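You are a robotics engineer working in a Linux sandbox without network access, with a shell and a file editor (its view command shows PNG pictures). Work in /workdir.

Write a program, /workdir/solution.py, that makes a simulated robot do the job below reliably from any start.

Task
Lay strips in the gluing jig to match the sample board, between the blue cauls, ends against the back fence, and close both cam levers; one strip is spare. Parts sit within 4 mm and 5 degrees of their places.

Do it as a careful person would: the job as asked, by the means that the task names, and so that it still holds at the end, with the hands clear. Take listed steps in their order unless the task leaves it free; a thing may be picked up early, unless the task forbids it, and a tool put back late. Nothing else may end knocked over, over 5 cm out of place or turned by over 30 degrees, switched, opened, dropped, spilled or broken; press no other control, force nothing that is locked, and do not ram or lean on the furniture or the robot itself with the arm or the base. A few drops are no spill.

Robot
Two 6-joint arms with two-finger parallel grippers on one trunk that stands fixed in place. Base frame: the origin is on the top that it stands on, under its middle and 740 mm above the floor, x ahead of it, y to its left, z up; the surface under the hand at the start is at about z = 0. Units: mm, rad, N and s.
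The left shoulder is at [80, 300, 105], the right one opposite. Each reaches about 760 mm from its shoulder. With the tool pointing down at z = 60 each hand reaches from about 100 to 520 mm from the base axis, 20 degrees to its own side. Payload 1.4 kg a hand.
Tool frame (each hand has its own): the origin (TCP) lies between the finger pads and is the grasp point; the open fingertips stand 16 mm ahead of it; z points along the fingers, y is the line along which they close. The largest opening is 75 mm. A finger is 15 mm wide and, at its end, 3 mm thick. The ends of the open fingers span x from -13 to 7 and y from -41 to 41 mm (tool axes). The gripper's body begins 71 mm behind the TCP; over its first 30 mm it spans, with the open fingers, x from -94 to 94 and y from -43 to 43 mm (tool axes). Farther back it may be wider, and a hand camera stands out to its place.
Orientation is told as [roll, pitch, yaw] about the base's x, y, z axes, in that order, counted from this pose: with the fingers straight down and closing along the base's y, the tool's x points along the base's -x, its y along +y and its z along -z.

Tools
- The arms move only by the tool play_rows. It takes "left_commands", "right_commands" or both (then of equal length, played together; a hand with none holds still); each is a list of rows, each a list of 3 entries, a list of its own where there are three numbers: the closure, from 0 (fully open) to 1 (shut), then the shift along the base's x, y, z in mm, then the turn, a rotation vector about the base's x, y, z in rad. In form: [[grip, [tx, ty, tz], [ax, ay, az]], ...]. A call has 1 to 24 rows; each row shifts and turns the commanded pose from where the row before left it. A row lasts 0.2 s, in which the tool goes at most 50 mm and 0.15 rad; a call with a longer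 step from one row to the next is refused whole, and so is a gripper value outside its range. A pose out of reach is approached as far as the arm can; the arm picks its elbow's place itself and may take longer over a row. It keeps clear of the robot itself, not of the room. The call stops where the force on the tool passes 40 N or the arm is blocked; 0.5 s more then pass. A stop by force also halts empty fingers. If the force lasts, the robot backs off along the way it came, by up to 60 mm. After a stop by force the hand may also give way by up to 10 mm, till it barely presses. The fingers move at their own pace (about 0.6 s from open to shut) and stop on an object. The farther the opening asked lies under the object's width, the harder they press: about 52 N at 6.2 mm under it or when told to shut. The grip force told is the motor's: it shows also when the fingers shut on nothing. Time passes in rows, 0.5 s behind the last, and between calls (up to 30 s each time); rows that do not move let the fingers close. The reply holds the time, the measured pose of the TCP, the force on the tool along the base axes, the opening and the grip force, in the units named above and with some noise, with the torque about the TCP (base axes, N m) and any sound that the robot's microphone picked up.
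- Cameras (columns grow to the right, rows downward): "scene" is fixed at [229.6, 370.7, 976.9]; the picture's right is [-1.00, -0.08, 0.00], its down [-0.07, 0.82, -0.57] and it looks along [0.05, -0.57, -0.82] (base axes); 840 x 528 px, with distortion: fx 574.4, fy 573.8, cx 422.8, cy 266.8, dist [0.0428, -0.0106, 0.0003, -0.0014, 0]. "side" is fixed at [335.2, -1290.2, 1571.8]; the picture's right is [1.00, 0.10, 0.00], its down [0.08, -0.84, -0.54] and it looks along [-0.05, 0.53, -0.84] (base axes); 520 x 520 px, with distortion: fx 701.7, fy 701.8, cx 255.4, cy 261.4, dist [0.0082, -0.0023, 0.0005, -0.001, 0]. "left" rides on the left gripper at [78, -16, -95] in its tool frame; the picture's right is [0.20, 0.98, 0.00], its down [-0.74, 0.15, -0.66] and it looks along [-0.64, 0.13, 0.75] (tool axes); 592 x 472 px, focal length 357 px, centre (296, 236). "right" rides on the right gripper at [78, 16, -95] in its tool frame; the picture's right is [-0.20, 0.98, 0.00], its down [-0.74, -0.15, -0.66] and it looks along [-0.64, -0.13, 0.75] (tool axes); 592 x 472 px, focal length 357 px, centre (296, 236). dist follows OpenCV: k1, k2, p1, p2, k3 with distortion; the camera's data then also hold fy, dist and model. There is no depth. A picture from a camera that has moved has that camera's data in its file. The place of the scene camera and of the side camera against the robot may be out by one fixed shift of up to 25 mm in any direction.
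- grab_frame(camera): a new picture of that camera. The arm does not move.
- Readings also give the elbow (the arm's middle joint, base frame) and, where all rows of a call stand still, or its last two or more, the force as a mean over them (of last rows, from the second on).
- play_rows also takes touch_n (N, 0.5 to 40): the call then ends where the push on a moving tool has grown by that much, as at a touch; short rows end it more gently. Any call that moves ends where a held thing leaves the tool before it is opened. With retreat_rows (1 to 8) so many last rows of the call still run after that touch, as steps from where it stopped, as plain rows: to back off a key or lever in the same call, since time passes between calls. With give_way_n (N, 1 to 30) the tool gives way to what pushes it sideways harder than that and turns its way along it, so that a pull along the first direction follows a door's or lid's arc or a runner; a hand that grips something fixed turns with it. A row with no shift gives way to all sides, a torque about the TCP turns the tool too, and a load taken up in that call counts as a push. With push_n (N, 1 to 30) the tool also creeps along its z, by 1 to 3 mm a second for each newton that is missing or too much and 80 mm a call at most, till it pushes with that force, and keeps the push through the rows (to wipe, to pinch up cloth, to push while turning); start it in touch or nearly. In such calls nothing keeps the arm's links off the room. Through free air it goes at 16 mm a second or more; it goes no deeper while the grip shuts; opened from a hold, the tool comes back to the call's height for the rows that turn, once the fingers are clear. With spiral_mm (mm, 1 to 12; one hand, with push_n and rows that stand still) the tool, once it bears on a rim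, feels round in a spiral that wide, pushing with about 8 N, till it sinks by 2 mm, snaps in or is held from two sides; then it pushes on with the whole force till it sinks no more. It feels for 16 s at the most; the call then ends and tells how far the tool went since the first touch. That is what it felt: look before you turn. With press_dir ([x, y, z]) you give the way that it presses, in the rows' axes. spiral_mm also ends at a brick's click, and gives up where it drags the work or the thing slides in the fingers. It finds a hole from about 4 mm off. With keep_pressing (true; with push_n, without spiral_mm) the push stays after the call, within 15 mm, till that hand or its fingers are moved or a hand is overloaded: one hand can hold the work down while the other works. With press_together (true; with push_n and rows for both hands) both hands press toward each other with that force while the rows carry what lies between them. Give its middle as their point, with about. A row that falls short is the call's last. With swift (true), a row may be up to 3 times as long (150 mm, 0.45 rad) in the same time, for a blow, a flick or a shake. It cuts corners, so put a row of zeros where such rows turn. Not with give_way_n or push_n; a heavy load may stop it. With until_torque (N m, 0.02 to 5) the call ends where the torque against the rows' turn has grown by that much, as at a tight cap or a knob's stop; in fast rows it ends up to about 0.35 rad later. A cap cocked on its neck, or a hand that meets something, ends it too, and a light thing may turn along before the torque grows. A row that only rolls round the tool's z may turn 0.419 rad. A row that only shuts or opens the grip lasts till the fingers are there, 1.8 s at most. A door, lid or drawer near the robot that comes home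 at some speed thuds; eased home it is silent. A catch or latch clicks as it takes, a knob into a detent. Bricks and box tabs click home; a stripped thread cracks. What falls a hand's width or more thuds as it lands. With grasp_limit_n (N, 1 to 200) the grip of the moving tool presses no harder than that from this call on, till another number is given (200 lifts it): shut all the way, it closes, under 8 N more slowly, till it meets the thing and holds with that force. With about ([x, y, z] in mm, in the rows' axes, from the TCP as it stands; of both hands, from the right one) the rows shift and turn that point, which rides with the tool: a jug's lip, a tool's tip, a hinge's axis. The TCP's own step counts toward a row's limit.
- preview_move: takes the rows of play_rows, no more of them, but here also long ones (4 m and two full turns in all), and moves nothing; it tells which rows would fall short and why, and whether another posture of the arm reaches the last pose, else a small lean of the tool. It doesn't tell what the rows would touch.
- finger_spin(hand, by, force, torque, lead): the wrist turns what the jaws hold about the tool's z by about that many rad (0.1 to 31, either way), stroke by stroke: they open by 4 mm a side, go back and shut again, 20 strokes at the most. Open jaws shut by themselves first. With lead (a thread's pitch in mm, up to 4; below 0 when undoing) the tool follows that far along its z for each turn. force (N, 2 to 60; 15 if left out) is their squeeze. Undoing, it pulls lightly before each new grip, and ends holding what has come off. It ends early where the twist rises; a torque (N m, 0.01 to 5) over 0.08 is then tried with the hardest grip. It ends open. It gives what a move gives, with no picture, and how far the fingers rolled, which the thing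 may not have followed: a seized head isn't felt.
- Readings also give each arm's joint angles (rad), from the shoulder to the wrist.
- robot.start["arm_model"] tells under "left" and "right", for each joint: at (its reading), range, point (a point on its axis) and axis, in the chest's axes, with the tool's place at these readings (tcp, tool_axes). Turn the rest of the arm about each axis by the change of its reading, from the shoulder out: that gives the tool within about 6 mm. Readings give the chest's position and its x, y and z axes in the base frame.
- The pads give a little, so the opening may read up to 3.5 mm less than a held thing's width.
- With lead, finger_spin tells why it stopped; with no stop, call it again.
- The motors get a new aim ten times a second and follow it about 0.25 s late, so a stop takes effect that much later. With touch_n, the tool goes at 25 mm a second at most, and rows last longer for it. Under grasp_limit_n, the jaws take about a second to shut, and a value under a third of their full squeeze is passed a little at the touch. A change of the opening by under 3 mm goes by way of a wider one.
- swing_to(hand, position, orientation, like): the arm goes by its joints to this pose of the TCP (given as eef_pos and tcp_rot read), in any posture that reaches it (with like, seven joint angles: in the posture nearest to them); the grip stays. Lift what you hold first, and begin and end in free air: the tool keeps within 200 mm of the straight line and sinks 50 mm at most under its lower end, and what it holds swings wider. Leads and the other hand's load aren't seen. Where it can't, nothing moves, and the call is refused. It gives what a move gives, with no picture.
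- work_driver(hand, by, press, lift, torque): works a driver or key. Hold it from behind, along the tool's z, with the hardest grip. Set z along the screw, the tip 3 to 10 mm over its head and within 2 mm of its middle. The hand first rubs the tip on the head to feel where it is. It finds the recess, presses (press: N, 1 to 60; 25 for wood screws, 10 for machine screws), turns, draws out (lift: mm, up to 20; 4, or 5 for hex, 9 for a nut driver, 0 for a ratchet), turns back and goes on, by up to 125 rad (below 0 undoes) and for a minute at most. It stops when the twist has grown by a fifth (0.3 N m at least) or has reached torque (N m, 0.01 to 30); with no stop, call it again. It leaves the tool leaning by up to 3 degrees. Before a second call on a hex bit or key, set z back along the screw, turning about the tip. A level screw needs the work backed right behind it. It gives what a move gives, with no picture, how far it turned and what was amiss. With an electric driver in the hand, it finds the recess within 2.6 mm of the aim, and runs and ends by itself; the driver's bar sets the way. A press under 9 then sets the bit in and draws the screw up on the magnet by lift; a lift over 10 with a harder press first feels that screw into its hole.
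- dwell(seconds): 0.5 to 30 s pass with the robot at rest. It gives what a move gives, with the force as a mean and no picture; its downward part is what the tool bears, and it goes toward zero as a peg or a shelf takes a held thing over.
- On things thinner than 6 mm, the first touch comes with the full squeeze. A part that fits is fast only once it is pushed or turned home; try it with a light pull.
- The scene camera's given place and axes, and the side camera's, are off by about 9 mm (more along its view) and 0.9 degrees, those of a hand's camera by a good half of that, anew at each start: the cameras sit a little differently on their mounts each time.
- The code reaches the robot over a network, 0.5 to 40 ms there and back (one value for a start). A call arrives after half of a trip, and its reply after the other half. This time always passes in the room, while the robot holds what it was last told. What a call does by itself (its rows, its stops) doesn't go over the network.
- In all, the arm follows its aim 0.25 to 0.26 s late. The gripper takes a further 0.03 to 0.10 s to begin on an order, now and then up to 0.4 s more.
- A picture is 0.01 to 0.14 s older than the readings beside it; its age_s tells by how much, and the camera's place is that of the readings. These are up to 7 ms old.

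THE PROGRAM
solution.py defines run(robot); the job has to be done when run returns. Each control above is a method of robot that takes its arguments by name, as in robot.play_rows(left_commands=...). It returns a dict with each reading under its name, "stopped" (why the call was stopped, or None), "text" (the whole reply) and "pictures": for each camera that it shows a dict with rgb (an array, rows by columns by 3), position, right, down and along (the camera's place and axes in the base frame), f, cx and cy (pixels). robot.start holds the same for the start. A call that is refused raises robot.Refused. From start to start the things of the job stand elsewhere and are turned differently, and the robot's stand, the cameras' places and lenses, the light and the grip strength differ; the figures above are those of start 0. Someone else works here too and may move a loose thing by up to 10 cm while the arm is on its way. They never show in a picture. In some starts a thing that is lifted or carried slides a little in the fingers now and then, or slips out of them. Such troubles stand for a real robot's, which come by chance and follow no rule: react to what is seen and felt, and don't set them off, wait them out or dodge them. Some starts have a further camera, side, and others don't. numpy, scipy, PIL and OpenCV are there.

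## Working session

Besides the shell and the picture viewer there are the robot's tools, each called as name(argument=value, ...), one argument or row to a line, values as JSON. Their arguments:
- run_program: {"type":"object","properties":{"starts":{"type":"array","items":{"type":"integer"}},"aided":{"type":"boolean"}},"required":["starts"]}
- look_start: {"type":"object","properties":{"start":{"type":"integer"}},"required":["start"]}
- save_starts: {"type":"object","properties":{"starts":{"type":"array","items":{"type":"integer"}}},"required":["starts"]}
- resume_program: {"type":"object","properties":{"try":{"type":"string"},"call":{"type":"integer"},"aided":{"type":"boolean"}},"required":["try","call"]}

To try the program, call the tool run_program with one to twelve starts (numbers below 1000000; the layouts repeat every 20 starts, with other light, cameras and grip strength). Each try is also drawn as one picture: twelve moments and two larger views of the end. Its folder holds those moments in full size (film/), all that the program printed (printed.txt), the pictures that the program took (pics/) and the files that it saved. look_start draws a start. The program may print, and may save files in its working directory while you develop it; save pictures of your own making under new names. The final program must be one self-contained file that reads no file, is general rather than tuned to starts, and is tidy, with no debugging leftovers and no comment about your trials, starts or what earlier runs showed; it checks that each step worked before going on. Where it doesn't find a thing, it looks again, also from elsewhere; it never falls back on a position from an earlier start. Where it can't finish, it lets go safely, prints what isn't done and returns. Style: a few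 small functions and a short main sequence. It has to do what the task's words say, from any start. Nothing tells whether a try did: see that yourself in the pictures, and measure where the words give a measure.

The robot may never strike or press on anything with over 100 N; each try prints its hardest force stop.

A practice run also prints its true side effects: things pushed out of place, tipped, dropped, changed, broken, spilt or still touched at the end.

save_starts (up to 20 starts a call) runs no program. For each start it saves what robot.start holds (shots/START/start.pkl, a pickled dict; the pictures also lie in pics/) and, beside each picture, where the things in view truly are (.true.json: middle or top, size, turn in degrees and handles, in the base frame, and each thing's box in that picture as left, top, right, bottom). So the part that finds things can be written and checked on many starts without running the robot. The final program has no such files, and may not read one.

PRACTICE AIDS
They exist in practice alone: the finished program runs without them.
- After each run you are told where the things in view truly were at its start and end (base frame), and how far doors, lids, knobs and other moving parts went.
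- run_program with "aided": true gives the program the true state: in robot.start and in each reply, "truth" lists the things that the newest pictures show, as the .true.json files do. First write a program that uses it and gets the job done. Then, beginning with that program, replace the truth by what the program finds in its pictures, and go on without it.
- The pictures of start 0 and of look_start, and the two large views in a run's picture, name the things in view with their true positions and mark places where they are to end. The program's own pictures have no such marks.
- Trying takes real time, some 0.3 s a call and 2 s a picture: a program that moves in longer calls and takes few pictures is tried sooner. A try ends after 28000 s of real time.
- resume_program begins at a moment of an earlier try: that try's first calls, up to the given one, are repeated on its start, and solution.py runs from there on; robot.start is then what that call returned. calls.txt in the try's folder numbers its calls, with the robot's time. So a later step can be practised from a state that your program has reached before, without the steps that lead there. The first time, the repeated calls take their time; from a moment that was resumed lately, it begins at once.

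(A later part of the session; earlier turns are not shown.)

```bash
cd /workdir/dev && cat bench.py
```

```text
# ---------------------------------------------------------------- the bench as the robot knows it

def skin(shapes):
    return np.vstack([shape.edges[::6, :3] for shape in shapes] + [shape.corners for shape in shapes])


HAND = [box(DARK, (-94, 12), (-45, 45), (-101, -71)), box(DARK, (12, 98), (-36, 36), (-115, -75)),
        box(DARK, (-75, 30), (-45, 45), (-240, -101))]
HAND_SKIN = np.vstack([shape.edges[::12, :3] for shape in HAND] + [shape.corners for shape in HAND])


def hand_points(opening, held=None):
    """Points all over the gripper and what it holds, in the tool's frame."""
    shapes = make_fingers(None, opening).shapes
    fingers = [Shape(DARK, np.r_[tip.corners + [0, 0, 2.5], root.corners]) for tip, root in (shapes[:2], shapes[2:])]
    return np.vstack([HAND_SKIN, skin(fingers)] + ([carry(held.pose, skin(held.shapes))] if held else []))


class Bench:
    """The arms, the jig, the sample and the parts, each as it was last seen."""

    def __init__(self, robot):
        self.robot, self.arms = robot, [Arm(robot, side) for side in ("left", "right")]
        self.jig, self.levers, self.sample, self.parts, self.lost = None, [], [], [], []
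        self.fixed_cameras = [name for name in ("scene", "side") if name in robot.start["pictures"]]
        self.cameras, self.calibrated, self.working = {}, set(), None
        posts = [drum(DARK, *arm.base[:2], 52, (0, 200)) for arm in self.arms] + [drum(DARK, 0, 0, 58, (0, 400))]
        self.posts = Body("robot", posts, np.eye(4))

    def bodies(self):
        return ([self.jig] if self.jig else []) + self.levers + self.sample + self.parts

    def other(self, arm):
        return self.arms[arm is self.arms[0]]

    def obstacles(self, arm, but, table):
        """All that an arm could run into, but for one part, with the table's top at some level."""
        other = self.other(arm)
        hand = Body("hand", HAND + make_fingers(None, other.read("width")).shapes, other.pose())
        table = Body("table", [box(TABLE, (-900, 900), (-1500, 1500), (-999, table))], np.eye(4))
        return Solids([body for body in [self.posts, hand, table] + self.bodies() if body is not but])

    def strain(self, arm, poses):
        """How awkward the worst of these poses is for an arm; endless if out of reach or too near the robot."""
        worst = 0
        for pose in poses:
            if Solids([self.posts]).clearance(carry(pose, HAND_SKIN)) < 25:
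                return np.inf
            joints, reached = arm.solve(pose)
            if not reached:
                return np.inf
            worst = max(worst, max(0, 45 - joints[2] / DEG) ** 2 / 20 + max(0, abs(joints[5]) / DEG - 90) / 15)
        return worst

    def easiest(self, arm, options):
        """Of several lists of poses, the one that an arm reaches best; earlier ones are preferred."""
        return options[np.argmin([self.strain(arm, poses) + k / 4 for k, poses in enumerate(options)])]

    # ------------------------------------------------------------ looking

    def hand_view(self, arm):
        picture = self.robot.grab_frame(camera=arm.side)["pictures"][arm.side]
        arm.expect()
        view = View(dict(picture, rgb=picture["rgb"][:405]), arm.camera)
        view.fingers = make_fingers(arm.tool, arm.read("width"))
        view.classify(self.bodies() + [view.fingers])
        return view

    def fixed_view(self, name):
        picture = self.robot.grab_frame(camera=name)["pictures"][name]
        axes = Rotation.from_matrix(np.transpose([picture[key] for key in ("right", "down", "along")])).as_matrix()
        view = View(picture, self.cameras.get(name) or Body(name, [], frame(picture["position"], axes)))
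        view.classify(self.bodies())
        return view

    def calibrate(self, arm):
        """Find the hand camera's place on the gripper from where it sees the fingers."""
        for opening in (35, 75):
            arm.grip(opening)
            view = self.hand_view(arm)
            view.odds[DARK] = np.clip((-.25 - view.tone[..., 2]) / .3, 0, 1) * (abs(view.tone[..., 0] - .1) < .25)
            view.odds[TABLE] = 1 - view.odds[DARK]
            fit(view, [view.fingers], [arm.camera])
        self.calibrated.add(arm)

    def align(self, arm, view, movers, subject):
        """Fit the hand and the movers to a picture, looking farther afield for the subject."""
        bodies, before = self.bodies() + [view.fingers], {body: (body.pose, body.doubt) for body in movers}

        def fit_anew():
            arm.place_tool()
            for body in before:
                body.pose, body.doubt = before[body]
            return fit(view, bodies, [arm.tool, *movers])

        outline = fit_anew()
        count, share = outline.support(self.jig)
        if count > 100 and share < .45:
            arm.doubt[9:, 9:] += np.diag(6 * LOCAL_ERROR) ** 2
            outline = fit_anew()
        if subject and relocate(view, bodies, subject):
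            before[subject] = subject.pose, subject.doubt
            outline = fit_anew()
        if outline.support(*self.bodies())[1] > .4:
            arm.learn()
        arm.place_tool()
        return outline

    def look(self, arm, at=None, also=(), search=False):
        """Take a picture with the hand; correct the hand and the things in it, and note parts that are gone."""
        view = self.hand_view(arm)
        bodies = self.bodies() + [view.fingers]
        shown = {part: cover(view, bodies, part, [])[1] for part in self.parts if not part.seated}
        movers = [*also, *(part.unsettle(1) for part in shown if shown[part] > .1 or part is at)]
        view.outline = self.align(arm, view, movers, at)

        def missing(body):
            count, share = view.outline.support(body)
            return count > 25 and share < .35

        for lever in filter(missing, self.levers):
            read_lever(view, bodies, lever)
        gone = [part for part in shown if shown[part] > .35 and part.parent is None and missing(part)]
        self.lose(*gone)
        if gone or search:
            self.add(find_parts(view, self.bodies() + [view.fingers]))
        view.camera, view.fingers = view.camera.frozen(), view.fingers.frozen()
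        return view

    def lose(self, *parts):
        """Strike parts off the list, and note where to look for them."""
        for part in parts:
            self.parts.remove(part)
            self.lost.append(Part(part.name, flat(*part.world()[:2, 3], heading(part.world()), 15)))

    def add(self, parts):
        """List parts; each may be one that was lost nearby."""
        for part in parts:
            self.parts.append(part)
            same = [lost for lost in self.lost if lost.colour == part.colour and norm((lost.pose - part.pose)[:2, 3]) < 130]
            self.lost = [lost for lost in self.lost if lost not in same[:1]]

    def survey(self, name):
        """Take a picture with a fixed camera, and bring the list of parts up to date."""
        view = self.fixed_view(name)
        if name not in self.cameras:
            seen = find_jig(view)
            if seen is None:
                return None
            view.camera.pose = self.jig.pose @ inv(seen[0].pose) @ view.camera.pose
            self.cameras[name] = view.camera.loosen((10, 10, 10), (.5, .5, .5))
            view.classify(self.bodies())
        fit(view, self.bodies(), [view.camera])
        self.parts = [part for part in self.parts
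                      if part.seated or part.parent or cover(view, self.bodies(), part, [TABLE])[0] < .6]
        self.add([part.unsettle(4) for part in find_parts(view, self.bodies())])
        return view

    # ------------------------------------------------------------ moving

    def travel(self, arm, pose, margin=22):
        """Go to a pose on the shortest way that keeps clear, drawing the arm in where needed."""
        points = np.r_[hand_points(arm.opening, arm.held), hand_points(arm.read("width"))]
        obstacles, ends = self.obstacles(arm, arm.held, 30), (arm.joints(), arm.solve(pose)[0])
        drawn = [[q + share * (arm.tucked - q) * [0, 1, 1, 1, 1, 0] for share in (0, .25, .5, .75, 1)] for q in ends]
        ways = [np.array([ends[0], one, two, ends[1]]) for one, two in product(*drawn)]
        ways.sort(key=lambda way: norm(np.diff(way, axis=0), axis=1).sum())

        @cache
        def room_at(*joints):
            return obstacles.clearance(carry(arm.pose(np.array(joints)), points))

        def spare(way):
            steps = np.vstack([np.linspace(a, b, int(norm(b - a) / .07) + 1, endpoint=False)
                               for a, b in zip(way, way[1:])])
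            return min(room_at(*q) - min(margin, *(room_at(*end) - 3 + 40 * norm(q - end) for end in ends))
                       for q in steps)

        way = next((way for way in ways if spare(way) >= 0), None)
        arm.follow((max(ways, key=spare) if way is None else way)[1:])

    def park(self, arm, bearing=35, out=200):
        """Raise a hand so many degrees to the arm's own side and so far out."""
        outward = flat(*arm.base[:2], bearing * DEG * np.sign(arm.base[1]))
        self.travel(arm, outward @ hand_pose([out, 0, 175], 0, 7 * DEG))

    def use(self, arm):
        """Get the other arm out of the way and this one ready."""
        if self.working is not arm:
            self.park(self.other(arm))
            self.working = arm
        if arm not in self.calibrated:
            self.park(arm, -55, 300)
            self.calibrate(arm)
            self.look(arm)
```

```bash
cd /workdir/dev && cat skills.py
```

```text
# ---------------------------------------------------------------- looking for parts

class Unfinished(Exception):
    """The job can't be brought to its end."""


def look_over(bench, arm, pose, **options):
    """Look at a place from well above, facing either way along its x."""
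    arm.opening = 75
    obstacles, points = bench.obstacles(arm, None, 30), hand_points(75)
    views = [pose @ flat(0, 0, yaw) @ hand_pose([0, 0, 0], lean=lean * DEG) @ frame([64, 0, -height])
             for height in (125, 200) for lean in (-12, 5, 22) for yaw in (0, np.pi)]
    clear = [[view] for view in views if obstacles.clearance(carry(view, points)) > 15]
    if not clear:
        raise Setback("there is no room to look from")
    bench.travel(arm, *bench.easiest(arm, clear))
    return bench.look(arm, **options)


def arm_for(bench, part):
    """Get the main arm ready if a part is within its reach, else the nearer one."""
    arm = min(bench.arms, key=lambda arm: max(norm(part.pose[:3, 3] - arm.base), 560))
    bench.use(arm)
    return arm


def hunt(bench, lost):
    """Look for a part round its last place, from more and more sides, till pictures agree on how it lies."""
    arm, views, guesses = arm_for(bench, lost), [], []
    for along, yaw in ((0, 90), (0, 0), (0, 45), (90, 90), (-90, 90), (0, 135)):
        middle = guesses[0] if guesses else lost.pose @ flat(along, 0)
        views.append(look_over(bench, arm, middle @ flat(0, 0, yaw * DEG)))
        places = guess_places(views[-1], bench.bodies() + [views[-1].fingers], [lost.name], (0, BED + 2, 34))
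        guesses += [pose for _, pose in places if norm((pose - lost.pose)[:2, 3]) < 200][:3]
        if guesses:
            part, seen = find_stray(views[-3:], bench.bodies(), lost.name, guesses)
            guesses = [flat(*part.pose[:2, 3], heading(part.pose), 20)] if seen else []
            if seen > 1:
                part.measured = part.on_side or part.askew
                return bench.add([part])


def surveys(bench):
    """Pictures of the fixed cameras, with the main arm swung to one side and then to the other."""
    bench.use(bench.arms[0])
    for bearing in (-60, 50):
        bench.park(bench.arms[0], bearing)
        yield from filter(None, map(bench.survey, bench.fixed_cameras))


def look_around(bench, slot):
    """Look for the part that a slot needs, step by step from more places."""
    main, helper = bench.arms
    yield
    yield from surveys(bench)
    for part in [part for part in bench.parts if part.colour == slot.colour and not part.measured]:
        view = look_over(bench, arm_for(bench, part), part.pose, at=part.unsettle(2.5))
        yield identify(view, bench.bodies() + [view.fingers], part)
    yield hunt(bench, slot)
    for arm, bearings in ((main, (90, 60, 30, 0, -30, -60)), (helper, (-60, -30, 0))):
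        for bearing in bearings:
            bench.use(arm)
            arm.opening = 0
            bench.park(arm, bearing, 260)
            yield bench.look(arm, search=True)


# ---------------------------------------------------------------- taking parts up and putting them down

def backed(pose, mm):
    return pose @ frame([0, 0, -mm])


GRASPS = sorted((abs(back) / 25 + abs(lean - 3) / 8 + abs(roll) / 3 + flip / 3, flip, back, lean * DEG, roll * DEG)
                for flip in (0, np.pi) for back in range(-80, 81, 20)
                for lean in (-18, -10, 0, 10, 18, 26) for roll in range(-30, 31, 10))


def plan_grasp(bench, arm, part, goal):
    """The cost of the easiest grasp that reaches a part, keeps clear and can bring it to the goal, and that grasp."""
    obstacles, best = bench.obstacles(arm, part, -5), (np.inf, None)
    hands = {extra: hand_points(part.width + extra) for extra in (28, 20, 15, 11)}
    for cost, flip, back, lean, roll in GRASPS:
        tips = max(part.height - 16, 4) if part.height > 30 or part.askew else max(part.height - 18, 4)
        tips = max(tips, 3 + (part.width / 2 + 10) * abs(np.sin(roll)))
        if cost >= best[0] or tips + part.width / 2 * abs(np.sin(roll)) > part.height - 4:
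            continue
        grip = hand_pose([-back, 0, tips - part.height / 2 + FINGERTIP], 0, lean, roll)
        pose = part.pose @ flat(0, 0, flip) @ grip
        if norm(backed(pose, 140)[:2, 3] - arm.base[:2]) > 560:
            continue
        room, extra = max((min(extra / 2, obstacles.clearance(carry(pose, hands[extra])) + 2), extra) for extra in hands)
        cost += max(0, 9 - room) ** 2 / 8
        if room > 1 and cost < best[0]:
            ends = [] if goal is None else [goal @ flat(-12, 0) @ hand_pose(grip[:3, 3], 0, lean)]
            cost += bench.strain(arm, [pose, backed(pose, 45), *ends])
            best = min(best, (cost, (flip, grip, part.width + extra)), key=lambda plan: plan[0])
    return best


def approach(bench, arm, part, goal):
    """Bring the open fingers over a part, looking at it till it is where they expect it; give the grasp's pose."""
    for back, height in ((40, 85), (0, 42), (0, 42), (0, 42)):
        grasp = plan_grasp(bench, arm, part, goal)[1]
        if grasp is None:
            raise Setback(f"no grasp reaches the {part.name}")
        flip, grip, opening = grasp
        part.turn_frame([0, 0, flip])
        planned, arm.opening = part.pose, 75 if back else opening
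        bench.travel(arm, planned @ grip @ frame([back, 0, -height]))
        view = bench.look(arm, at=part.unsettle(2.5), search=bool(back))
        if part not in bench.parts or view.outline.support(part)[1] < .35 \
                or cover(view, view.outline.bodies, part, [part.colour])[0] < .25:
            bench.lose(*{part} & set(bench.parts))
            raise Setback(f"the {part.name} isn't where it was")
        if back:
            name = part.name
            identify(view, view.outline.bodies, part)
            if part.name != name:
                raise Setback(f"what seemed a {name} is a {part.name}")
        if not back and norm(between(planned, part.pose) * [.5, 1, 1, 20, 100, 100]) < 6:
            break
    return part.pose @ grip


def grasp(bench, arm, part, goal):
    """Close the fingers on a part, and check by their width that it is what it seemed."""
    pose = approach(bench, arm, part, goal)
    arm.move(backed(pose, 28), within=2)
    arm.move(pose, within=2.5)
    opening, width, part.measured = arm.opening, arm.grip(0) + .7, True
    if abs(width - part.width) > 2 and abs(width - part.height) < 2:
        part.on_side ^= True
        part.rename(part.name)
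    if abs(width - part.width) > 2:
        arm.grip(opening + 4)
        alike = [name for name, kind in KINDS.items() if kind[0] == part.colour and abs(kind[1] - width) < 2]
        part.rename(*alike) if alike else bench.lose(part)
        raise Setback(f"what the fingers closed on is {width:.0f} mm wide")
    local = inv(arm.pose()) @ part.pose
    along = local[:3, 0] * [1, 0, 1] / norm(local[[0, 2], 0])
    part.pose = frame(local[:3, 3] * [1, 0, 1], np.transpose([along, [0, 1, 0], np.cross(along, [0, 1, 0])]))
    part.doubt = np.diag([0, 0, 9, 0, 1e-3, 0]) * part.askew
    part.parent, part.askew, arm.held = arm.tool, False, part


def check_hold(bench, arm):
    """See how the held part sits in the fingers."""
    if arm.read("width") < arm.held.width - 4:
        raise Setback(f"the {arm.held.name} has slipped out")
    bench.look(arm, at=arm.held.loosen((3, .4, 1.5), (.7, 2, .4)))


def pick(bench, arm, part, goal):
    bench.use(arm)
    grasp(bench, arm, part, goal)
    arm.move(shifted(backed(arm.pose(), 20), z=35))
    check_hold(bench, arm)


def lower(bench, arm, goal):
    """Bring the held part to just above a goal, checking twice how it sits in the fingers."""
    part = arm.held
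    bench.travel(arm, shifted(goal, z=50) @ inv(part.pose))
    check_hold(bench, arm)
    arm.move(shifted(goal, z=42) @ inv(part.pose), within=3)
    arm.move(shifted(goal, z=5) @ inv(part.pose), within=2)
    check_hold(bench, arm)


def let_go(arm, level):
    """Open just enough to leave the held part where it stands, and draw the fingers out."""
    part, arm.held = arm.held, None
    part.lay_level(level)
    arm.grip(part.width + 7)
    arm.move(shifted(arm.pose(), z=48))


def free_spots(bench, part):
    """Free places on the table that both arms reach, the best first."""
    obstacles, spots = Solids([body for body in [bench.posts] + bench.bodies() if body is not part]), []
    for x, y, yaw in product(range(200, 481, 20), range(-280, 281, 20), range(0, 360, 15)):
        spot = flat(x, y, yaw * DEG, part.height / 2)
        away = [norm(spot[:3, 3] - arm.base) for arm in bench.arms]
        if 180 < min(away) and max(away) < 520:
            room = obstacles.clearance(carry(spot, AXIS * 1.1)) - part.width / 2
            spots += [(sum(np.maximum(away, 380)) / 30 - min(room, 35) / 3, len(spots), spot)] * int(room > 10)
    return [spot for *_, spot in sorted(spots)]


def set_aside(bench, arm):
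    """Put the held part down on the table, where the main arm can take it up."""
    part, main = arm.held, bench.arms[0]
    bench.use(arm)
    bench.survey(bench.fixed_cameras[0])
    obstacles, points = bench.obstacles(arm, part, -9), hand_points(part.width + 7)
    for spot in free_spots(bench, part):
        pose = spot @ inv(part.pose)
        if obstacles.clearance(carry(pose, points)) > 4 and bench.strain(arm, [pose]) < 2 \
                and plan_grasp(bench, main, Part(part.name, spot), None)[0] < 9:
            lower(bench, arm, spot)
            arm.move(shifted(spot, z=-4) @ inv(part.pose), step=10)
            part.relays += 1
            return let_go(arm, 0)
    raise Unfinished(f"there is no free place for the {part.name}")


def hand_over(bench, giver, goal):
    """Pass a part that lay on its side to the other hand, which takes it by its proper sides."""
    part, taker = giver.held, bench.other(giver)
    way = np.sign(taker.base[1])
    if taker not in bench.calibrated:
        bench.use(taker)
    bench.use(giver)
    meetings = [[frame([x, 0, 165], turn([way * 45 * DEG, 0, 0])) @ inv(part.pose)] for x in (330, 290, 370)]
    bench.travel(giver, *bench.easiest(giver, meetings))
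    check_hold(bench, giver)
    upright = Part(part.name, part.world(), on_side=True, askew=True).unsettle(4)
    upright.turn_frame([-way * 90 * DEG, 0, 0])
    bench.parts[bench.parts.index(part)], bench.working = upright, None
    try:
        grasp(bench, taker, upright, goal)
    except Setback:
        bench.parts = [other for other in bench.parts if other is not upright] + [part]
        taker.move(backed(taker.pose(), 50))
        raise
    giver.held = None
    giver.grip(part.width + 25)
    giver.move(backed(giver.pose(), 60))
    bench.use(taker)
    check_hold(bench, taker)


def fingertips(pose, place, lean=0.0, roll=0.0):
    """The tool's pose that puts the shut fingertips at a place in some frame."""
    return backed(pose @ hand_pose(place, 0, lean * DEG, roll * DEG), FINGERTIP)


def drag(bench, arm, part, shift):
    """Press the shut fingers on a part's top and drag it by a shift."""
    tips = [[fingertips(flat(0, 0, heading(part.pose) + flip), [0, 0, part.height / 2], lean)]
            for lean in (0, -10, -20, 15) for flip in (0, np.pi)]
    place = frame(part.pose[:3, 3])
    tip = inv(place) @ bench.easiest(arm, [[place @ pose] for pose, in tips])[0]
    arm.opening = 0
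    bench.travel(arm, shifted(place @ tip, z=35))
    bench.look(arm, also=[part.unsettle(1)] if part.seated else [])
    arm.move(shifted(frame(part.pose[:3, 3]) @ tip, z=6), within=2)
    arm.move(shifted(arm.pose(), z=-7))
    arm.shove([0, 0, -8])
    gone = 0
    for _ in range(int(norm(shift) / 6) + 5):
        if gone < norm(shift):
            gone += arm.shove(6 * shift / norm(shift))
    arm.move(shifted(arm.pose(), z=45))


def work_free(bench, part):
    """Drag a part that no grasp reaches toward where there is most room."""
    arm = arm_for(bench, part)
    obstacles = Solids([body for body in [bench.posts] + bench.bodies() if body is not part])
    shifts = [carry(flat(0, 0, heading(part.pose) + k * 45 * DEG), [35, 0, 0]) for k in range(8)]
    axis = carry(part.pose, AXIS * 1.1 + [0, 0, 2])

    def merit(shift):
        room = [min(obstacles.clearance(axis + shift * share), part.width / 2 + 14) for share in (.3, .6, 1)]
        return sum(room) - max(400, norm(part.pose[:3, 3] + shift - arm.base)) / 3

    shift = max(shifts, key=merit)
    drag(bench, arm, part, shift)
    part.pose = frame(shift) @ part.pose
    bench.lose(part)


def fetch(bench, slot, laid):
    """Take up a part of the kind that a slot needs: a stray one first, else the handiest."""
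    main, helper = bench.arms
    for _ in look_around(bench, slot):
        parts = [part for part in bench.parts if part.name == slot.name and part not in laid]
        parts = [part for part in parts if part.askew or part.pose[2, 3] > part.height / 2 + 5] or parts
        plans = []
        for part in parts:
            for arm in (helper, main) if part.on_side else (main, helper):
                direct, goal = (arm is main) != part.on_side, slot.pose if arm is main and not part.on_side else None
                if direct or min((plan[0] for plan in plans), default=np.inf) > 9:
                    plans.append((plan_grasp(bench, arm, part, goal)[0] + (9 + 30 * part.relays) * (not direct), arm, part, goal))
        cost, arm, part, goal = min(plans, key=lambda plan: plan[0], default=[None] * 4)
        if part:
            part.seated = False
            return pick(bench, arm, part, goal) if cost < np.inf else work_free(bench, part)
    raise Unfinished(f"no {slot.name} was found")


# ---------------------------------------------------------------- filling the jig

def make_slots(jig, names):
    """Where each part is to lie, from the side fence on, and how wide a gap the fingers need beside it."""
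    slots, y, beside = [], SIDE_FENCE, 28
    for name in ["caul", *names, "caul"]:
        _, width, height = KINDS[name]
        slots.append(Part(name, jig.pose @ flat(BACK_FENCE - LENGTH / 2, y - width / 2, 0, BED + height / 2)))
        slots[-1].gap = 10 if height > beside + 14 else 13 + (beside - height + 18) / 4
        y, beside = y - width, height
    return slots


def offset(part, slot):
    """How far a part lies from a slot: along it, across it, and in degrees."""
    local = inv(slot.pose) @ part.world()
    return np.array([*local[:2, 3], (heading(local) / DEG + 90) % 180 - 90])


def laid_parts(bench, slots):
    """The parts that lie in or just beside their slots, from the side fence on."""
    laid = []
    for slot in slots:
        fitting = [part for part in bench.parts if part.name == slot.name and part not in laid
                   and not (part.parent or part.askew or part.on_side) and abs((part.pose - slot.pose)[2, 3]) < 4
                   and np.all(abs(offset(part, slot) + [12, 15, 0]) < [26, 21, 10])]
        if not fitting:
            break
        laid.append(max(fitting, key=lambda part: offset(part, slot)[1]))
    return laid


def lay(bench, arm, slot):
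    """Lower the held part beside its slot, slide it against the back fence and let go."""
    part = arm.held
    bench.use(arm)
    lower(bench, arm, slot.pose @ flat(-12, -slot.gap))
    arm.move(slot.pose @ flat(4, -slot.gap) @ inv(part.pose), step=8)
    if (part.world() - slot.pose)[2, 3] > 11:
        raise Setback(f"the {part.name} doesn't come down on the jig's bed")
    gone = np.inf
    for _ in range(6):
        last, gone = gone, arm.shove(5 * slot.pose[:3, 0])
        if last + gone < 3.5 and offset(part, slot)[0] > -4:
            break
    let_go(arm, BED)
    part.pose = slot.pose @ flat(0, offset(part, slot)[1])
    arm.grip(0)
    bench.look(arm, at=part)


def push_sideways(bench, arm, part, slot):
    """Push a laid part against its neighbour with the tips of the shut fingers."""
    short, side, skew = offset(part, slot)
    roll, wide = 15 * (part.width < part.height), part.width / 2 + 3
    way = [(side - 9, part.height + 14), (side - 9, part.height + 8), (side - 8, 5), (2, 5), (-6, 6), (-9, 60)]
    poses = bench.easiest(arm, [[fingertips(slot.pose, [min(short, 0) - 5, y - wide, z - part.height / 2], lean, roll)
                                 for y, z in way] for lean in (0, -10, -20)])
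    arm.opening = 0
    bench.travel(arm, poses[0])
    arm.move(poses[1], within=2.5)
    arm.move(poses[2], within=2.5)
    arm.move(poses[3], step=8)
    arm.shove(5 * slot.pose[:3, 1])
    arm.move(poses[4])
    arm.move(poses[5])


def inspect(bench, arm, part, slot):
    """Look across the jig at a part that should now sit in its slot, so that the ends of all show well."""
    part.pose, part.doubt, part.seated, arm.opening = slot.pose, np.zeros((6, 6)), False, 0
    others = [other.loosen((2, 0, 0)) for other in bench.parts if other.seated]
    views = [[slot.pose @ flat(0, 0, yaw * DEG) @ hand_pose([-25, 0, 85])] for yaw in (90, -90)]
    bench.travel(arm, *bench.easiest(arm, views))
    bench.look(arm, at=part.unsettle(2), also=others)
    part.seated = abs(offset(part, slot)[1]) < 4 and abs(offset(part, slot)[2]) < 2


def seat_step(bench, arm, laid, slots):
    """Push or drag one laid part that isn't home yet; true if there is none."""
    for part, slot in zip(laid, slots):
        if part.seated:
            part.pose = slot.pose @ flat(min(offset(part, slot)[0], 0), 0)
        short = -offset(part, slot)[0]
        if part.nudges < 5 and (short > 2.5 or not part.seated):
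            part.nudges += 1
            bench.use(arm)
            if part.seated:
                drag(bench, arm, part, (short + 3) * slot.pose[:3, 0])
            else:
                push_sideways(bench, arm, part, slot)
            inspect(bench, arm, part, slot)
            return False
    return True


def fill_step(bench, slots):
    """Do the next thing that filling the jig needs; true once all slots are right."""
    main, laid = bench.arms[0], laid_parts(bench, slots)
    holder = next((arm for arm in bench.arms if arm.held), None)
    if holder:
        slot = slots[len(laid)]
        if holder.held.on_side:
            hand_over(bench, holder, None if holder is main else slot.pose)
        elif holder is main and holder.held.name == slot.name:
            lay(bench, main, slot)
        else:
            set_aside(bench, holder)
    elif bench.lost:
        hunt(bench, bench.lost.pop())
    elif seat_step(bench, main, laid, slots):
        if len(laid) == len(slots):
            return True
        knocked = [lever for lever in bench.levers if lever_angle(lever) < LEVER_OPEN - 20 * DEG]
        swing_step(bench, knocked[0], LEVER_OPEN) if knocked else fetch(bench, slots[len(laid)], laid)
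    return False


# ---------------------------------------------------------------- the levers

def lever_angle(lever):
    return (heading(lever.pose) + 1.5 * np.pi) % (2 * np.pi) - 1.5 * np.pi


def swing_step(bench, lever, goal):
    """Swing a lever to an angle by its handle; true once it is seen there."""
    arm, pivot = bench.arms[0], bench.jig.pose @ frame(lever.pose[:3, 3])
    bench.use(arm)
    view = look_over(bench, arm, pivot @ flat(-25, -25, 0, 50))
    seen, angle = read_lever(view, view.outline.bodies, lever), lever_angle(lever)
    if seen and abs(angle - goal) < 5 * DEG:
        return True
    angles = np.linspace(angle, goal + 9 * DEG * np.sign(goal - (LEVER_OPEN + LEVER_SHUT) / 2), 9)
    arc = bench.easiest(arm, [[pivot @ flat(0, 0, at) @ hand_pose([LEVER_LENGTH, 0, 76], yaw * DEG) for at in angles]
                              for yaw in (130, 100, 160, 70, 40)])
    arm.opening = 45
    bench.travel(arm, shifted(arc[0], z=45))
    bench.look(arm, also=[lever.loosen(degrees=(0, 0, 2))])
    arm.move(shifted(arc[0], z=26), within=3)
    arm.move(arc[0], within=3)
    if arm.grip(0) > 12:
        lever.pose = flat(*lever.pose[:2, 3], goal)
        arm.follow([arm.solve(pose)[0] for pose in arc[1:]], step=8)
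        arm.sync()
    arm.grip(45)
    arm.move(shifted(arm.pose(), z=45))
    return False


# ---------------------------------------------------------------- the job

def recover(bench):
    """After a setback, note a part that slipped, let go of what isn't to be carried, and lift the hands."""
    for arm in bench.arms:
        if arm.held and arm.grip(0) < arm.held.width - 4:
            bench.lose(arm.held)
            arm.held = None
        elif not arm.held and arm.opening == 0 and arm.read("width") > 8:
            arm.grip(arm.read("width") + 20)
        if arm.pose()[2, 3] < 90:
            arm.move(backed(arm.pose(), 50))


def keep_at(bench, step, what, tries):
    """Repeat a step till it says that nothing is left to do."""
    troubled = False
    for _ in range(tries):
        try:
            if troubled:
                recover(bench)
            troubled = False
            if step():
                return
        except Setback as trouble:
            print("setback:", trouble)
            troubled = True
    raise Unfinished(what)


def set_up(bench):
    """Find the jig, make the arm nearer to it the main one, and tie that arm's camera to the jig."""
    for arm in bench.arms:
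        arm.sync()
    seen = next(filter(None, (find_jig(bench.fixed_view(name)) for name in bench.fixed_cameras)), None)
    if seen is None:
        raise Unfinished("the jig wasn't found")
    jig, *levers = make_jig(flat(*seen[0].pose[:2, 3], heading(seen[0].pose)))
    bench.jig, bench.levers, bench.sample = jig, levers, make_sample(jig)
    bench.arms.sort(key=lambda arm: norm(carry(jig.pose, [52, 130, 0]) - arm.base))
    main = bench.working = bench.arms[0]
    bench.park(bench.other(main))
    bench.travel(main, jig.pose @ hand_pose([10, 130, 130], lean=5 * DEG))
    bench.calibrate(main)
    bench.look(main, also=[jig.loosen((16, 16, 0), (0, 0, 1))])


def sample_views(bench):
    yield from list(surveys(bench))
    for y in (161, 100, 220):
        bench.travel(bench.arms[0], bench.jig.pose @ hand_pose([190, y, 250], lean=35 * DEG))
        yield bench.look(bench.arms[0])


def study_sample(bench):
    """The strips of the sample board, read from as many places as it takes to be sure."""
    votes = Counter()
    for view in sample_views(bench):
        margin, names = read_sample(view, bench.sample[1])
        votes[tuple(names)] += margin
        if 2 * max(votes.values()) - sum(votes.values()) > 60:
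            break
    return max(votes, key=votes.get)


def withdraw(bench):
    """Put down what a hand still holds, and draw both hands clear; true once they are."""
    for arm in bench.arms:
        if arm.held:
            set_aside(bench, arm)
        bench.park(arm)
    return True


def run(robot):
    bench = Bench(robot)
    try:
        set_up(bench)
        slots = make_slots(bench.jig, study_sample(bench))
        keep_at(bench, lambda: fill_step(bench, slots), "the jig isn't filled", 70)
        for lever in bench.levers:
            keep_at(bench, lambda: swing_step(bench, lever, LEVER_SHUT), "a lever isn't shut", 5)
        print("done")
    except (Unfinished, Setback) as reason:
        print("not done:", reason)
    try:
        keep_at(bench, lambda: withdraw(bench), "the hands aren't clear", 3)
    except Unfinished as reason:
        print("not done:", reason)
```

```bash
cd /workdir/dev && cat harness.py drops.py build.py steps.py calls.py mont.py; ls; ls ../runs | tail -20
```

```text
"""dev harness: logs steps, overlays, est-vs-truth (truth is never used for control)"""
from rec import *
import sys, traceback, functools
ORDER=['caul','wide walnut','maple','padauk','maple','cherry','maple','padauk','maple','wide walnut','caul']
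class H: pass
def log(*a):
    H.f.write(f"[{H.robot.n} {H.clock():.0f}s] "+' '.join(str(x) for x in a)+'\n'); H.f.flush()
def kind(n): return [k for k in KINDS if k in n][0]
def note_truth(tr):
    if not tr: return
    for t in tr:
        if 'pivot' in t: H.lev[t['name']]=t
    H.tr=tr
def X(b):
    "true base frame -> my frame"
    piv=H.lev['near cam lever']['pivot']; return b.jig.pose@inv(flat(*piv[:2]))
def compare(b):
    tr=H.robot.last.get('truth') if H.robot.last else None
    if not tr or not b.jig: return ''
    note_truth(tr)
    if 'near cam lever' not in H.lev: return ''
    T=[t for t in tr if 'size' in t and 'sample' not in t['name']]; out=[]; miss=[]; x=X(b); used=set()
    for t in T:
        c=carry(x,t['centre']); tp=x@flat(*t['centre'][:2],(t['yaw']+90)*DEG,t['centre'][2])
        if not b.parts: break
        p=min(b.parts,key=lambda p:norm(p.world()[:3,3]-c)); l=inv(tp)@p.world(); e=np.r_[l[:3,3],(heading(l)/DEG+90)%180-90]
        if norm(e[:3])>40: miss.append(f"{kind(t['name'])[:6]}{np.round(t['centre']).astype(int).tolist()}".replace(' ','')); continue
        bad=abs(e[0])>4 or abs(e[1])>3 or abs(e[2])>3 or abs(e[3])>2 or p.name!=kind(t['name']) or t.get('tilt',0)>3
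        bad=bad and (p.seated or norm(e[:3])>8 or p.name!=kind(t['name']) or t.get('tilt',0)>3)
        if bad or p.parent is not None or p is H.cur: out.append(f"{'*' if p is H.cur else ''}{kind(t['name'])}{'' if p.name==kind(t['name']) else '!='+p.name}{np.round(e,1).tolist()}"+(f" tilt{t['tilt']}/{np.arccos(min(1,abs(p.world()[2,1 if p.on_side else 2])))/DEG:.0f}" if t.get('tilt',0)>1 or p.askew or p.on_side else ''))
    lv=[round(t['now']) for t in H.lev.values()]; new=[m for m in miss if m not in H.miss]; H.miss+=new
    return '; '.join(out).replace(', ',',')+(' lev '+str(lv) if any(lv) else '')+(' MISS '+' '.join(new) if new else '')
def wrap(mod,name,desc):
    f=getattr(mod,name)
    def g(*a,**k):
        log('>',name,desc(*a,**k)); return f(*a,**k)
    setattr(mod,name,g)
def where(b,p): return f"{p.name} {np.round(p.world()[:3,3]).astype(int).tolist()} {heading(p.world())/DEG:.0f}"
def cur(p): H.cur=p; return p
def install():
    if getattr(M,'_inst',0): return
    M._inst=1
    init=Bench.__init__
    def __init__(s,r): init(s,r); H.bench=s
    Bench.__init__=__init__
    for nm in ('look','survey'):
        def mk(nm,f):
            def g(s,a,*r,**k):
                p=a.pose() if nm=='look' else None; n0=list(s.parts); t=time.process_time(); v=f(s,a,*r,**k); t=time.process_time()-t; H.k+=1; H.view=v
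                if v is None: log(nm,'None'); return v
                if nm=='look': pic=H.robot.last['pictures'][a.side]; v.snap=(cv2.imencode('.png',pic['rgb'][:405])[1],{k:pic[k] for k in('f','cx','cy')},v.camera.pose,v.fingers.pose,float(a.read('width')))
                cv2.imwrite(f'o{H.k:03}.jpg',draw(v,s.bodies()+([v.fingers] if nm=='look' else [])),[1,88])
                d=np.round(between(p,a.pose())*[1,1,1,57,57,57],1).tolist() if nm=='look' else a
                sup=np.round(v.outline.support(*v.outline.bodies[:-1]),2).tolist() if nm=='look' else ''
                log(f"{nm} o{H.k:03} {t:.1f}s",d,sup,*[f"-({where(s,q)})" for q in n0 if q not in s.parts],*[f"+({where(s,q)})" for q in s.parts if q not in n0],'|',compare(s)); return v
            return g
        setattr(Bench,nm,mk(nm,getattr(Bench,nm)))
    wrap(M,'pick',lambda b,a,p,*r:a.side+' '+where(b,cur(p)))
    wrap(M,'drag',lambda b,a,p,sh:a.side+' '+where(b,cur(p))+str(np.round(sh)))
    for nm in ('push_sideways',):
        if hasattr(M,nm): wrap(M,nm,lambda b,a,p,s,*r:cur(p).name+' '+str(np.round(offset(p,s),1)))
    for nm in ('lay','swing_step','recover','set_aside','hand_over','hunt','work_free'):
        if hasattr(M,nm): wrap(M,nm,lambda *r,**k:'')
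    rl=M.relocate
    def relocate(v,b,p,*a,**k):
        o=p.pose; r=rl(v,b,p,*a,**k)
        if r: log('RELOC',p.name,np.round(between(o,p.pose)*[1,1,1,57,57,57]))
        return r
    M.relocate=relocate
    fs=M.find_stray
    def find_stray(vs,b,name,g):
        t=time.process_time(); p,seen=fs(vs,b,name,g); t=time.process_time()-t; H.cur=p
        H.bench.parts.append(p); c=compare(H.bench); H.bench.parts.remove(p)
        log('STRAY %.1fs'%t,where(b,p),'side' if p.on_side else '',np.round(p.pose[2,:3],2).tolist(),[np.round(r[2].dbg).astype(int).tolist() for r in M.find_stray.rivals],'|',c)
        cv2.imwrite(f'o{H.k:03}s.jpg',draw(vs[-1],b+[p,vs[-1].fingers]),[1,88])
        pickle.dump(([v.snap for v in vs],[(x.name,x.world(),getattr(x,'on_side',0)) for x in b],name,g,H.robot.last.get('truth'),X(H.bench) if H.lev else None),open(f's{H.k:03}.pkl','wb'))
        return p,seen
    M.find_stray=find_stray
    pg=M.approach
    def approach(b,a,p,g):
        H.cur=p; r=pg(b,a,p,g); l=inv(p.pose)@r; v=H.view
        log('GRASP back %.0f lean %.0f roll %.0f open %.0f j3 %.0f'%(-l[0,3],np.arcsin(l[0,2])/DEG,np.arcsin(l[1,2])/DEG,a.opening-p.width,a.solve(r)[0][2]/DEG),p.name,round(v.outline.support(p)[1],2)); return r
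    M.approach=approach
    def pr(*a): log('PRINT',*a); H.prints.append(' '.join(map(str,a)))
    M.print=pr
def verdict(robot):
    T=[]
    for c in H.bench.fixed_cameras:
        tr=robot.grab_frame(camera=c).get('truth'); note_truth(tr)
        for t in tr or []:
            if 'size' in t and all(norm(np.subtract(t['centre'],u['centre']))>1 for u in T): T.append(t)
    if not T: return
    piv=H.lev['near cam lever']['pivot']; y=piv[1]+276; out=[]; ok=True
    for n in ORDER:
        w=KINDS[n][1]; c=np.array([piv[0]+52,y-w/2,12+KINDS[n][2]/2]); y-=w
        t=min([t for t in T if n in t['name']] or T,key=lambda t:norm(c-t['centre'])); e=t['centre']-c; a=t['yaw']%180-90
        out.append(f"{e[0]:.0f},{e[1]:.0f}"+(f",z{e[2]:.0f}" if abs(e[2])>1 else '')+(f",a{a:.0f}" if a else '')); ok&=norm(e)<4 and abs(a)<5
    lv=[round(t['now']) for t in H.lev.values()]
    print('VERDICT','OK' if ok and min(lv)>90 else 'FAIL',*out,lv)
def run(robot,main=None):
    install(); H.robot=robot=Rec(robot); H.f=open('log.txt','w'); H.k=0; H.lev={}; H.cur=None; H.prints=[]; H.miss=[]
    H.clock=lambda:next((r['clock'] for _,_,r in robot.log[::-1] if 'clock' in r),0)
    note_truth(robot.start.get('truth')); t=time.time()
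    try: (main or M.run)(robot)
    except Exception: s=traceback.format_exc(); log(s); print(s[-500:])
    print(' / '.join(H.prints)[-400:]); print(f'{robot.n} calls {H.clock():.0f}s real {time.time()-t:.0f}s')
    pickle.dump(robot.log,open('log.pkl','wb')); verdict(robot)
"""dev: stages drops (opens the fingers at a random moment of a carry) to practise the recovery"""
import harness
from harness import *
rng=np.random.default_rng(int(time.time()*1000)%100000+os.getpid())
S=dict(left=None,count=0,next=True)
def run(robot):
    play=Arm.play
    def staged(s,aims,**k):
        if s.held is not None and S['left'] is not None and s.opening==0 and len(aims)>0:
            poses=[s.chain(a)[0][:3,3] for a in [s.aim,*aims]]
            if S['left']>=len(aims): S['left']-=len(aims)
            else:
                n=S['left']; S['left']=None
                if n: play(s,aims[:n])
                log('DROP',s.held.name,np.round(s.held.world()[:3,3]).tolist())
                s.opening=s.held.width+12; play(s,aims[n:n+2]); s.sync(); s.opening=0
                raise Setback('staged drop')
        play(s,aims,**k)
    Arm.play=staged
    pk=M.pick
    def pick(b,a,p,g):
        pk(b,a,p,g); S['count']+=1
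        if S['count']%3==0 and S['count']<20: S['left']=int(rng.integers(3,26))
    M.pick=pick
    lg=M.let_go
    def let_go(*a): S['left']=None; lg(*a)
    M.let_go=let_go
    harness.run(robot)
import sys,os
D='/workdir/dev/'
src=''.join(open(D+f).read() for f in ('see.py','models.py','arm.py','bench.py','skills.py') if os.path.exists(D+f))
open(D+'main.py','w').write(src)
if len(sys.argv)>1 and sys.argv[1]=='final': open('/workdir/solution.py','w').write(src)
else: open('/workdir/solution.py','w').write("import os,sys\nos.environ['OMP_NUM_THREADS']=os.environ['OPENBLAS_NUM_THREADS']='1'\nsys.path.insert(0,'/workdir/dev')\nfrom %s import run\n"%(sys.argv[1] if len(sys.argv)>1 else 'harness'))
print(src.count('\n'),'lines')
import sys,re
a,b=(int(sys.argv[2]),int(sys.argv[3])) if len(sys.argv)>3 else (0,9999)
full=len(sys.argv)>4
for l in open(f'/workdir/runs/{sys.argv[1]}/log.txt'):
    m=re.match(r'\[(\d+) \d+s\] (.*)',l)
    if not m or not a<=int(m[1])<=b: continue
    t=m[2].replace('narrow walnut','nw').replace('wide walnut','ww').replace(', ',',').replace('the commanded pose is now the measured one','')
    if t.startswith(('look','survey')):
        if full: print(m[1],re.sub(r' \d+\.\ds \[.*?\]','',t,count=1)[:200])
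        elif '+(' in t or '-(' in t: print(m[1],t[:9],*re.findall(r'[+-]\(.*?\)',t))
    elif full or not t.startswith(('GRASP','> lay','> recover','> push')): print(m[1],t[:230])
import pickle,sys,numpy as np
np.set_printoptions(precision=1,suppress=True,linewidth=200)
L=pickle.load(open(f'/workdir/runs/{sys.argv[1]}/log.pkl','rb')); a,b=int(sys.argv[2]),int(sys.argv[3]); side='right'
for i in range(a,min(b,len(L))+1):
    n,kw,r=L[i-1]
    if n=='grab_frame': print(i,n,kw['camera']); continue
    side='left' if 'left_commands' in kw or kw.get('hand')=='left' else 'right'; rows=kw.get(side+'_commands',[])
    print(i,n[:5],f"{r['clock']:.1f}",len(rows),np.sum([x[1] for x in rows],0) if rows else '',np.array(r[side+'_eef_pos']),'q',np.degrees(r[side+'_joint angles'])[[0,1,3,4,5,6]].round().astype(int),'F',np.array(r[side+'_force']).round().astype(int),r[side+'_width'],(r['stopped'] or '')[:60],*[l[:200] for l in r['text'].split('\n') if 'reach' in l or 'sound' in l])
import sys, cv2, numpy as np
def mont(files, cols, out, scale=1.0, labels=None):
    ims=[cv2.imread(f) if isinstance(f,str) else f for f in files]
    ims=[cv2.resize(i,None,fx=scale,fy=scale,interpolation=cv2.INTER_AREA if scale<1 else cv2.INTER_CUBIC) for i in ims]
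    h=max(i.shape[0] for i in ims); w=max(i.shape[1] for i in ims)
    rows=(len(ims)+cols-1)//cols
    M=np.zeros((rows*h,cols*w,3),np.uint8)
    for k,i in enumerate(ims):
        i=i.copy()
        if labels: cv2.putText(i,str(labels[k]),(5,20),0,0.6,(0,255,255),2)
        M[k//cols*h:k//cols*h+i.shape[0],k%cols*w:k%cols*w+i.shape[1]]=i
    cv2.imwrite(out,M)
F.pkl
P.pkl
__pycache__
arm.py
arm1.py
ba.py
bench.py
build.py
cal1.py
cal2.py
cal3.py
calls.py
col1.py
col2.py
coldata.pkl
drops.py
e1.py
e2.py
e3.py
e4.py
exp.py
fing.py
fit0.py
fr1.py
harness.py
hcams.pkl
hcams2.pkl
hcams3.pkl
hcams4.pkl
hviews.pkl
jig0.py
kin.py
main.py
mkviews.py
models.py
mont.py
rec.py
reg.pkl
scams.pkl
see.py
skills.py
steps.py
t1.py
t10.py
t11.py
t12.py
t13.py
t14.py
t15.py
t16.py
t2.py
t3.py
t4.py
t5.py
t6.py
t7.py
t8.py
t9.py
vis0.py
013_start0
014_start0
015_start0
016_start0
016_start1
016_start2
016_start6
017_start0
018_start0
018_start16
018_start2
018_start3
018_start6
018_start8
019_start1
019_start10
019_start14
019_start16
019_start3
019_start8
```

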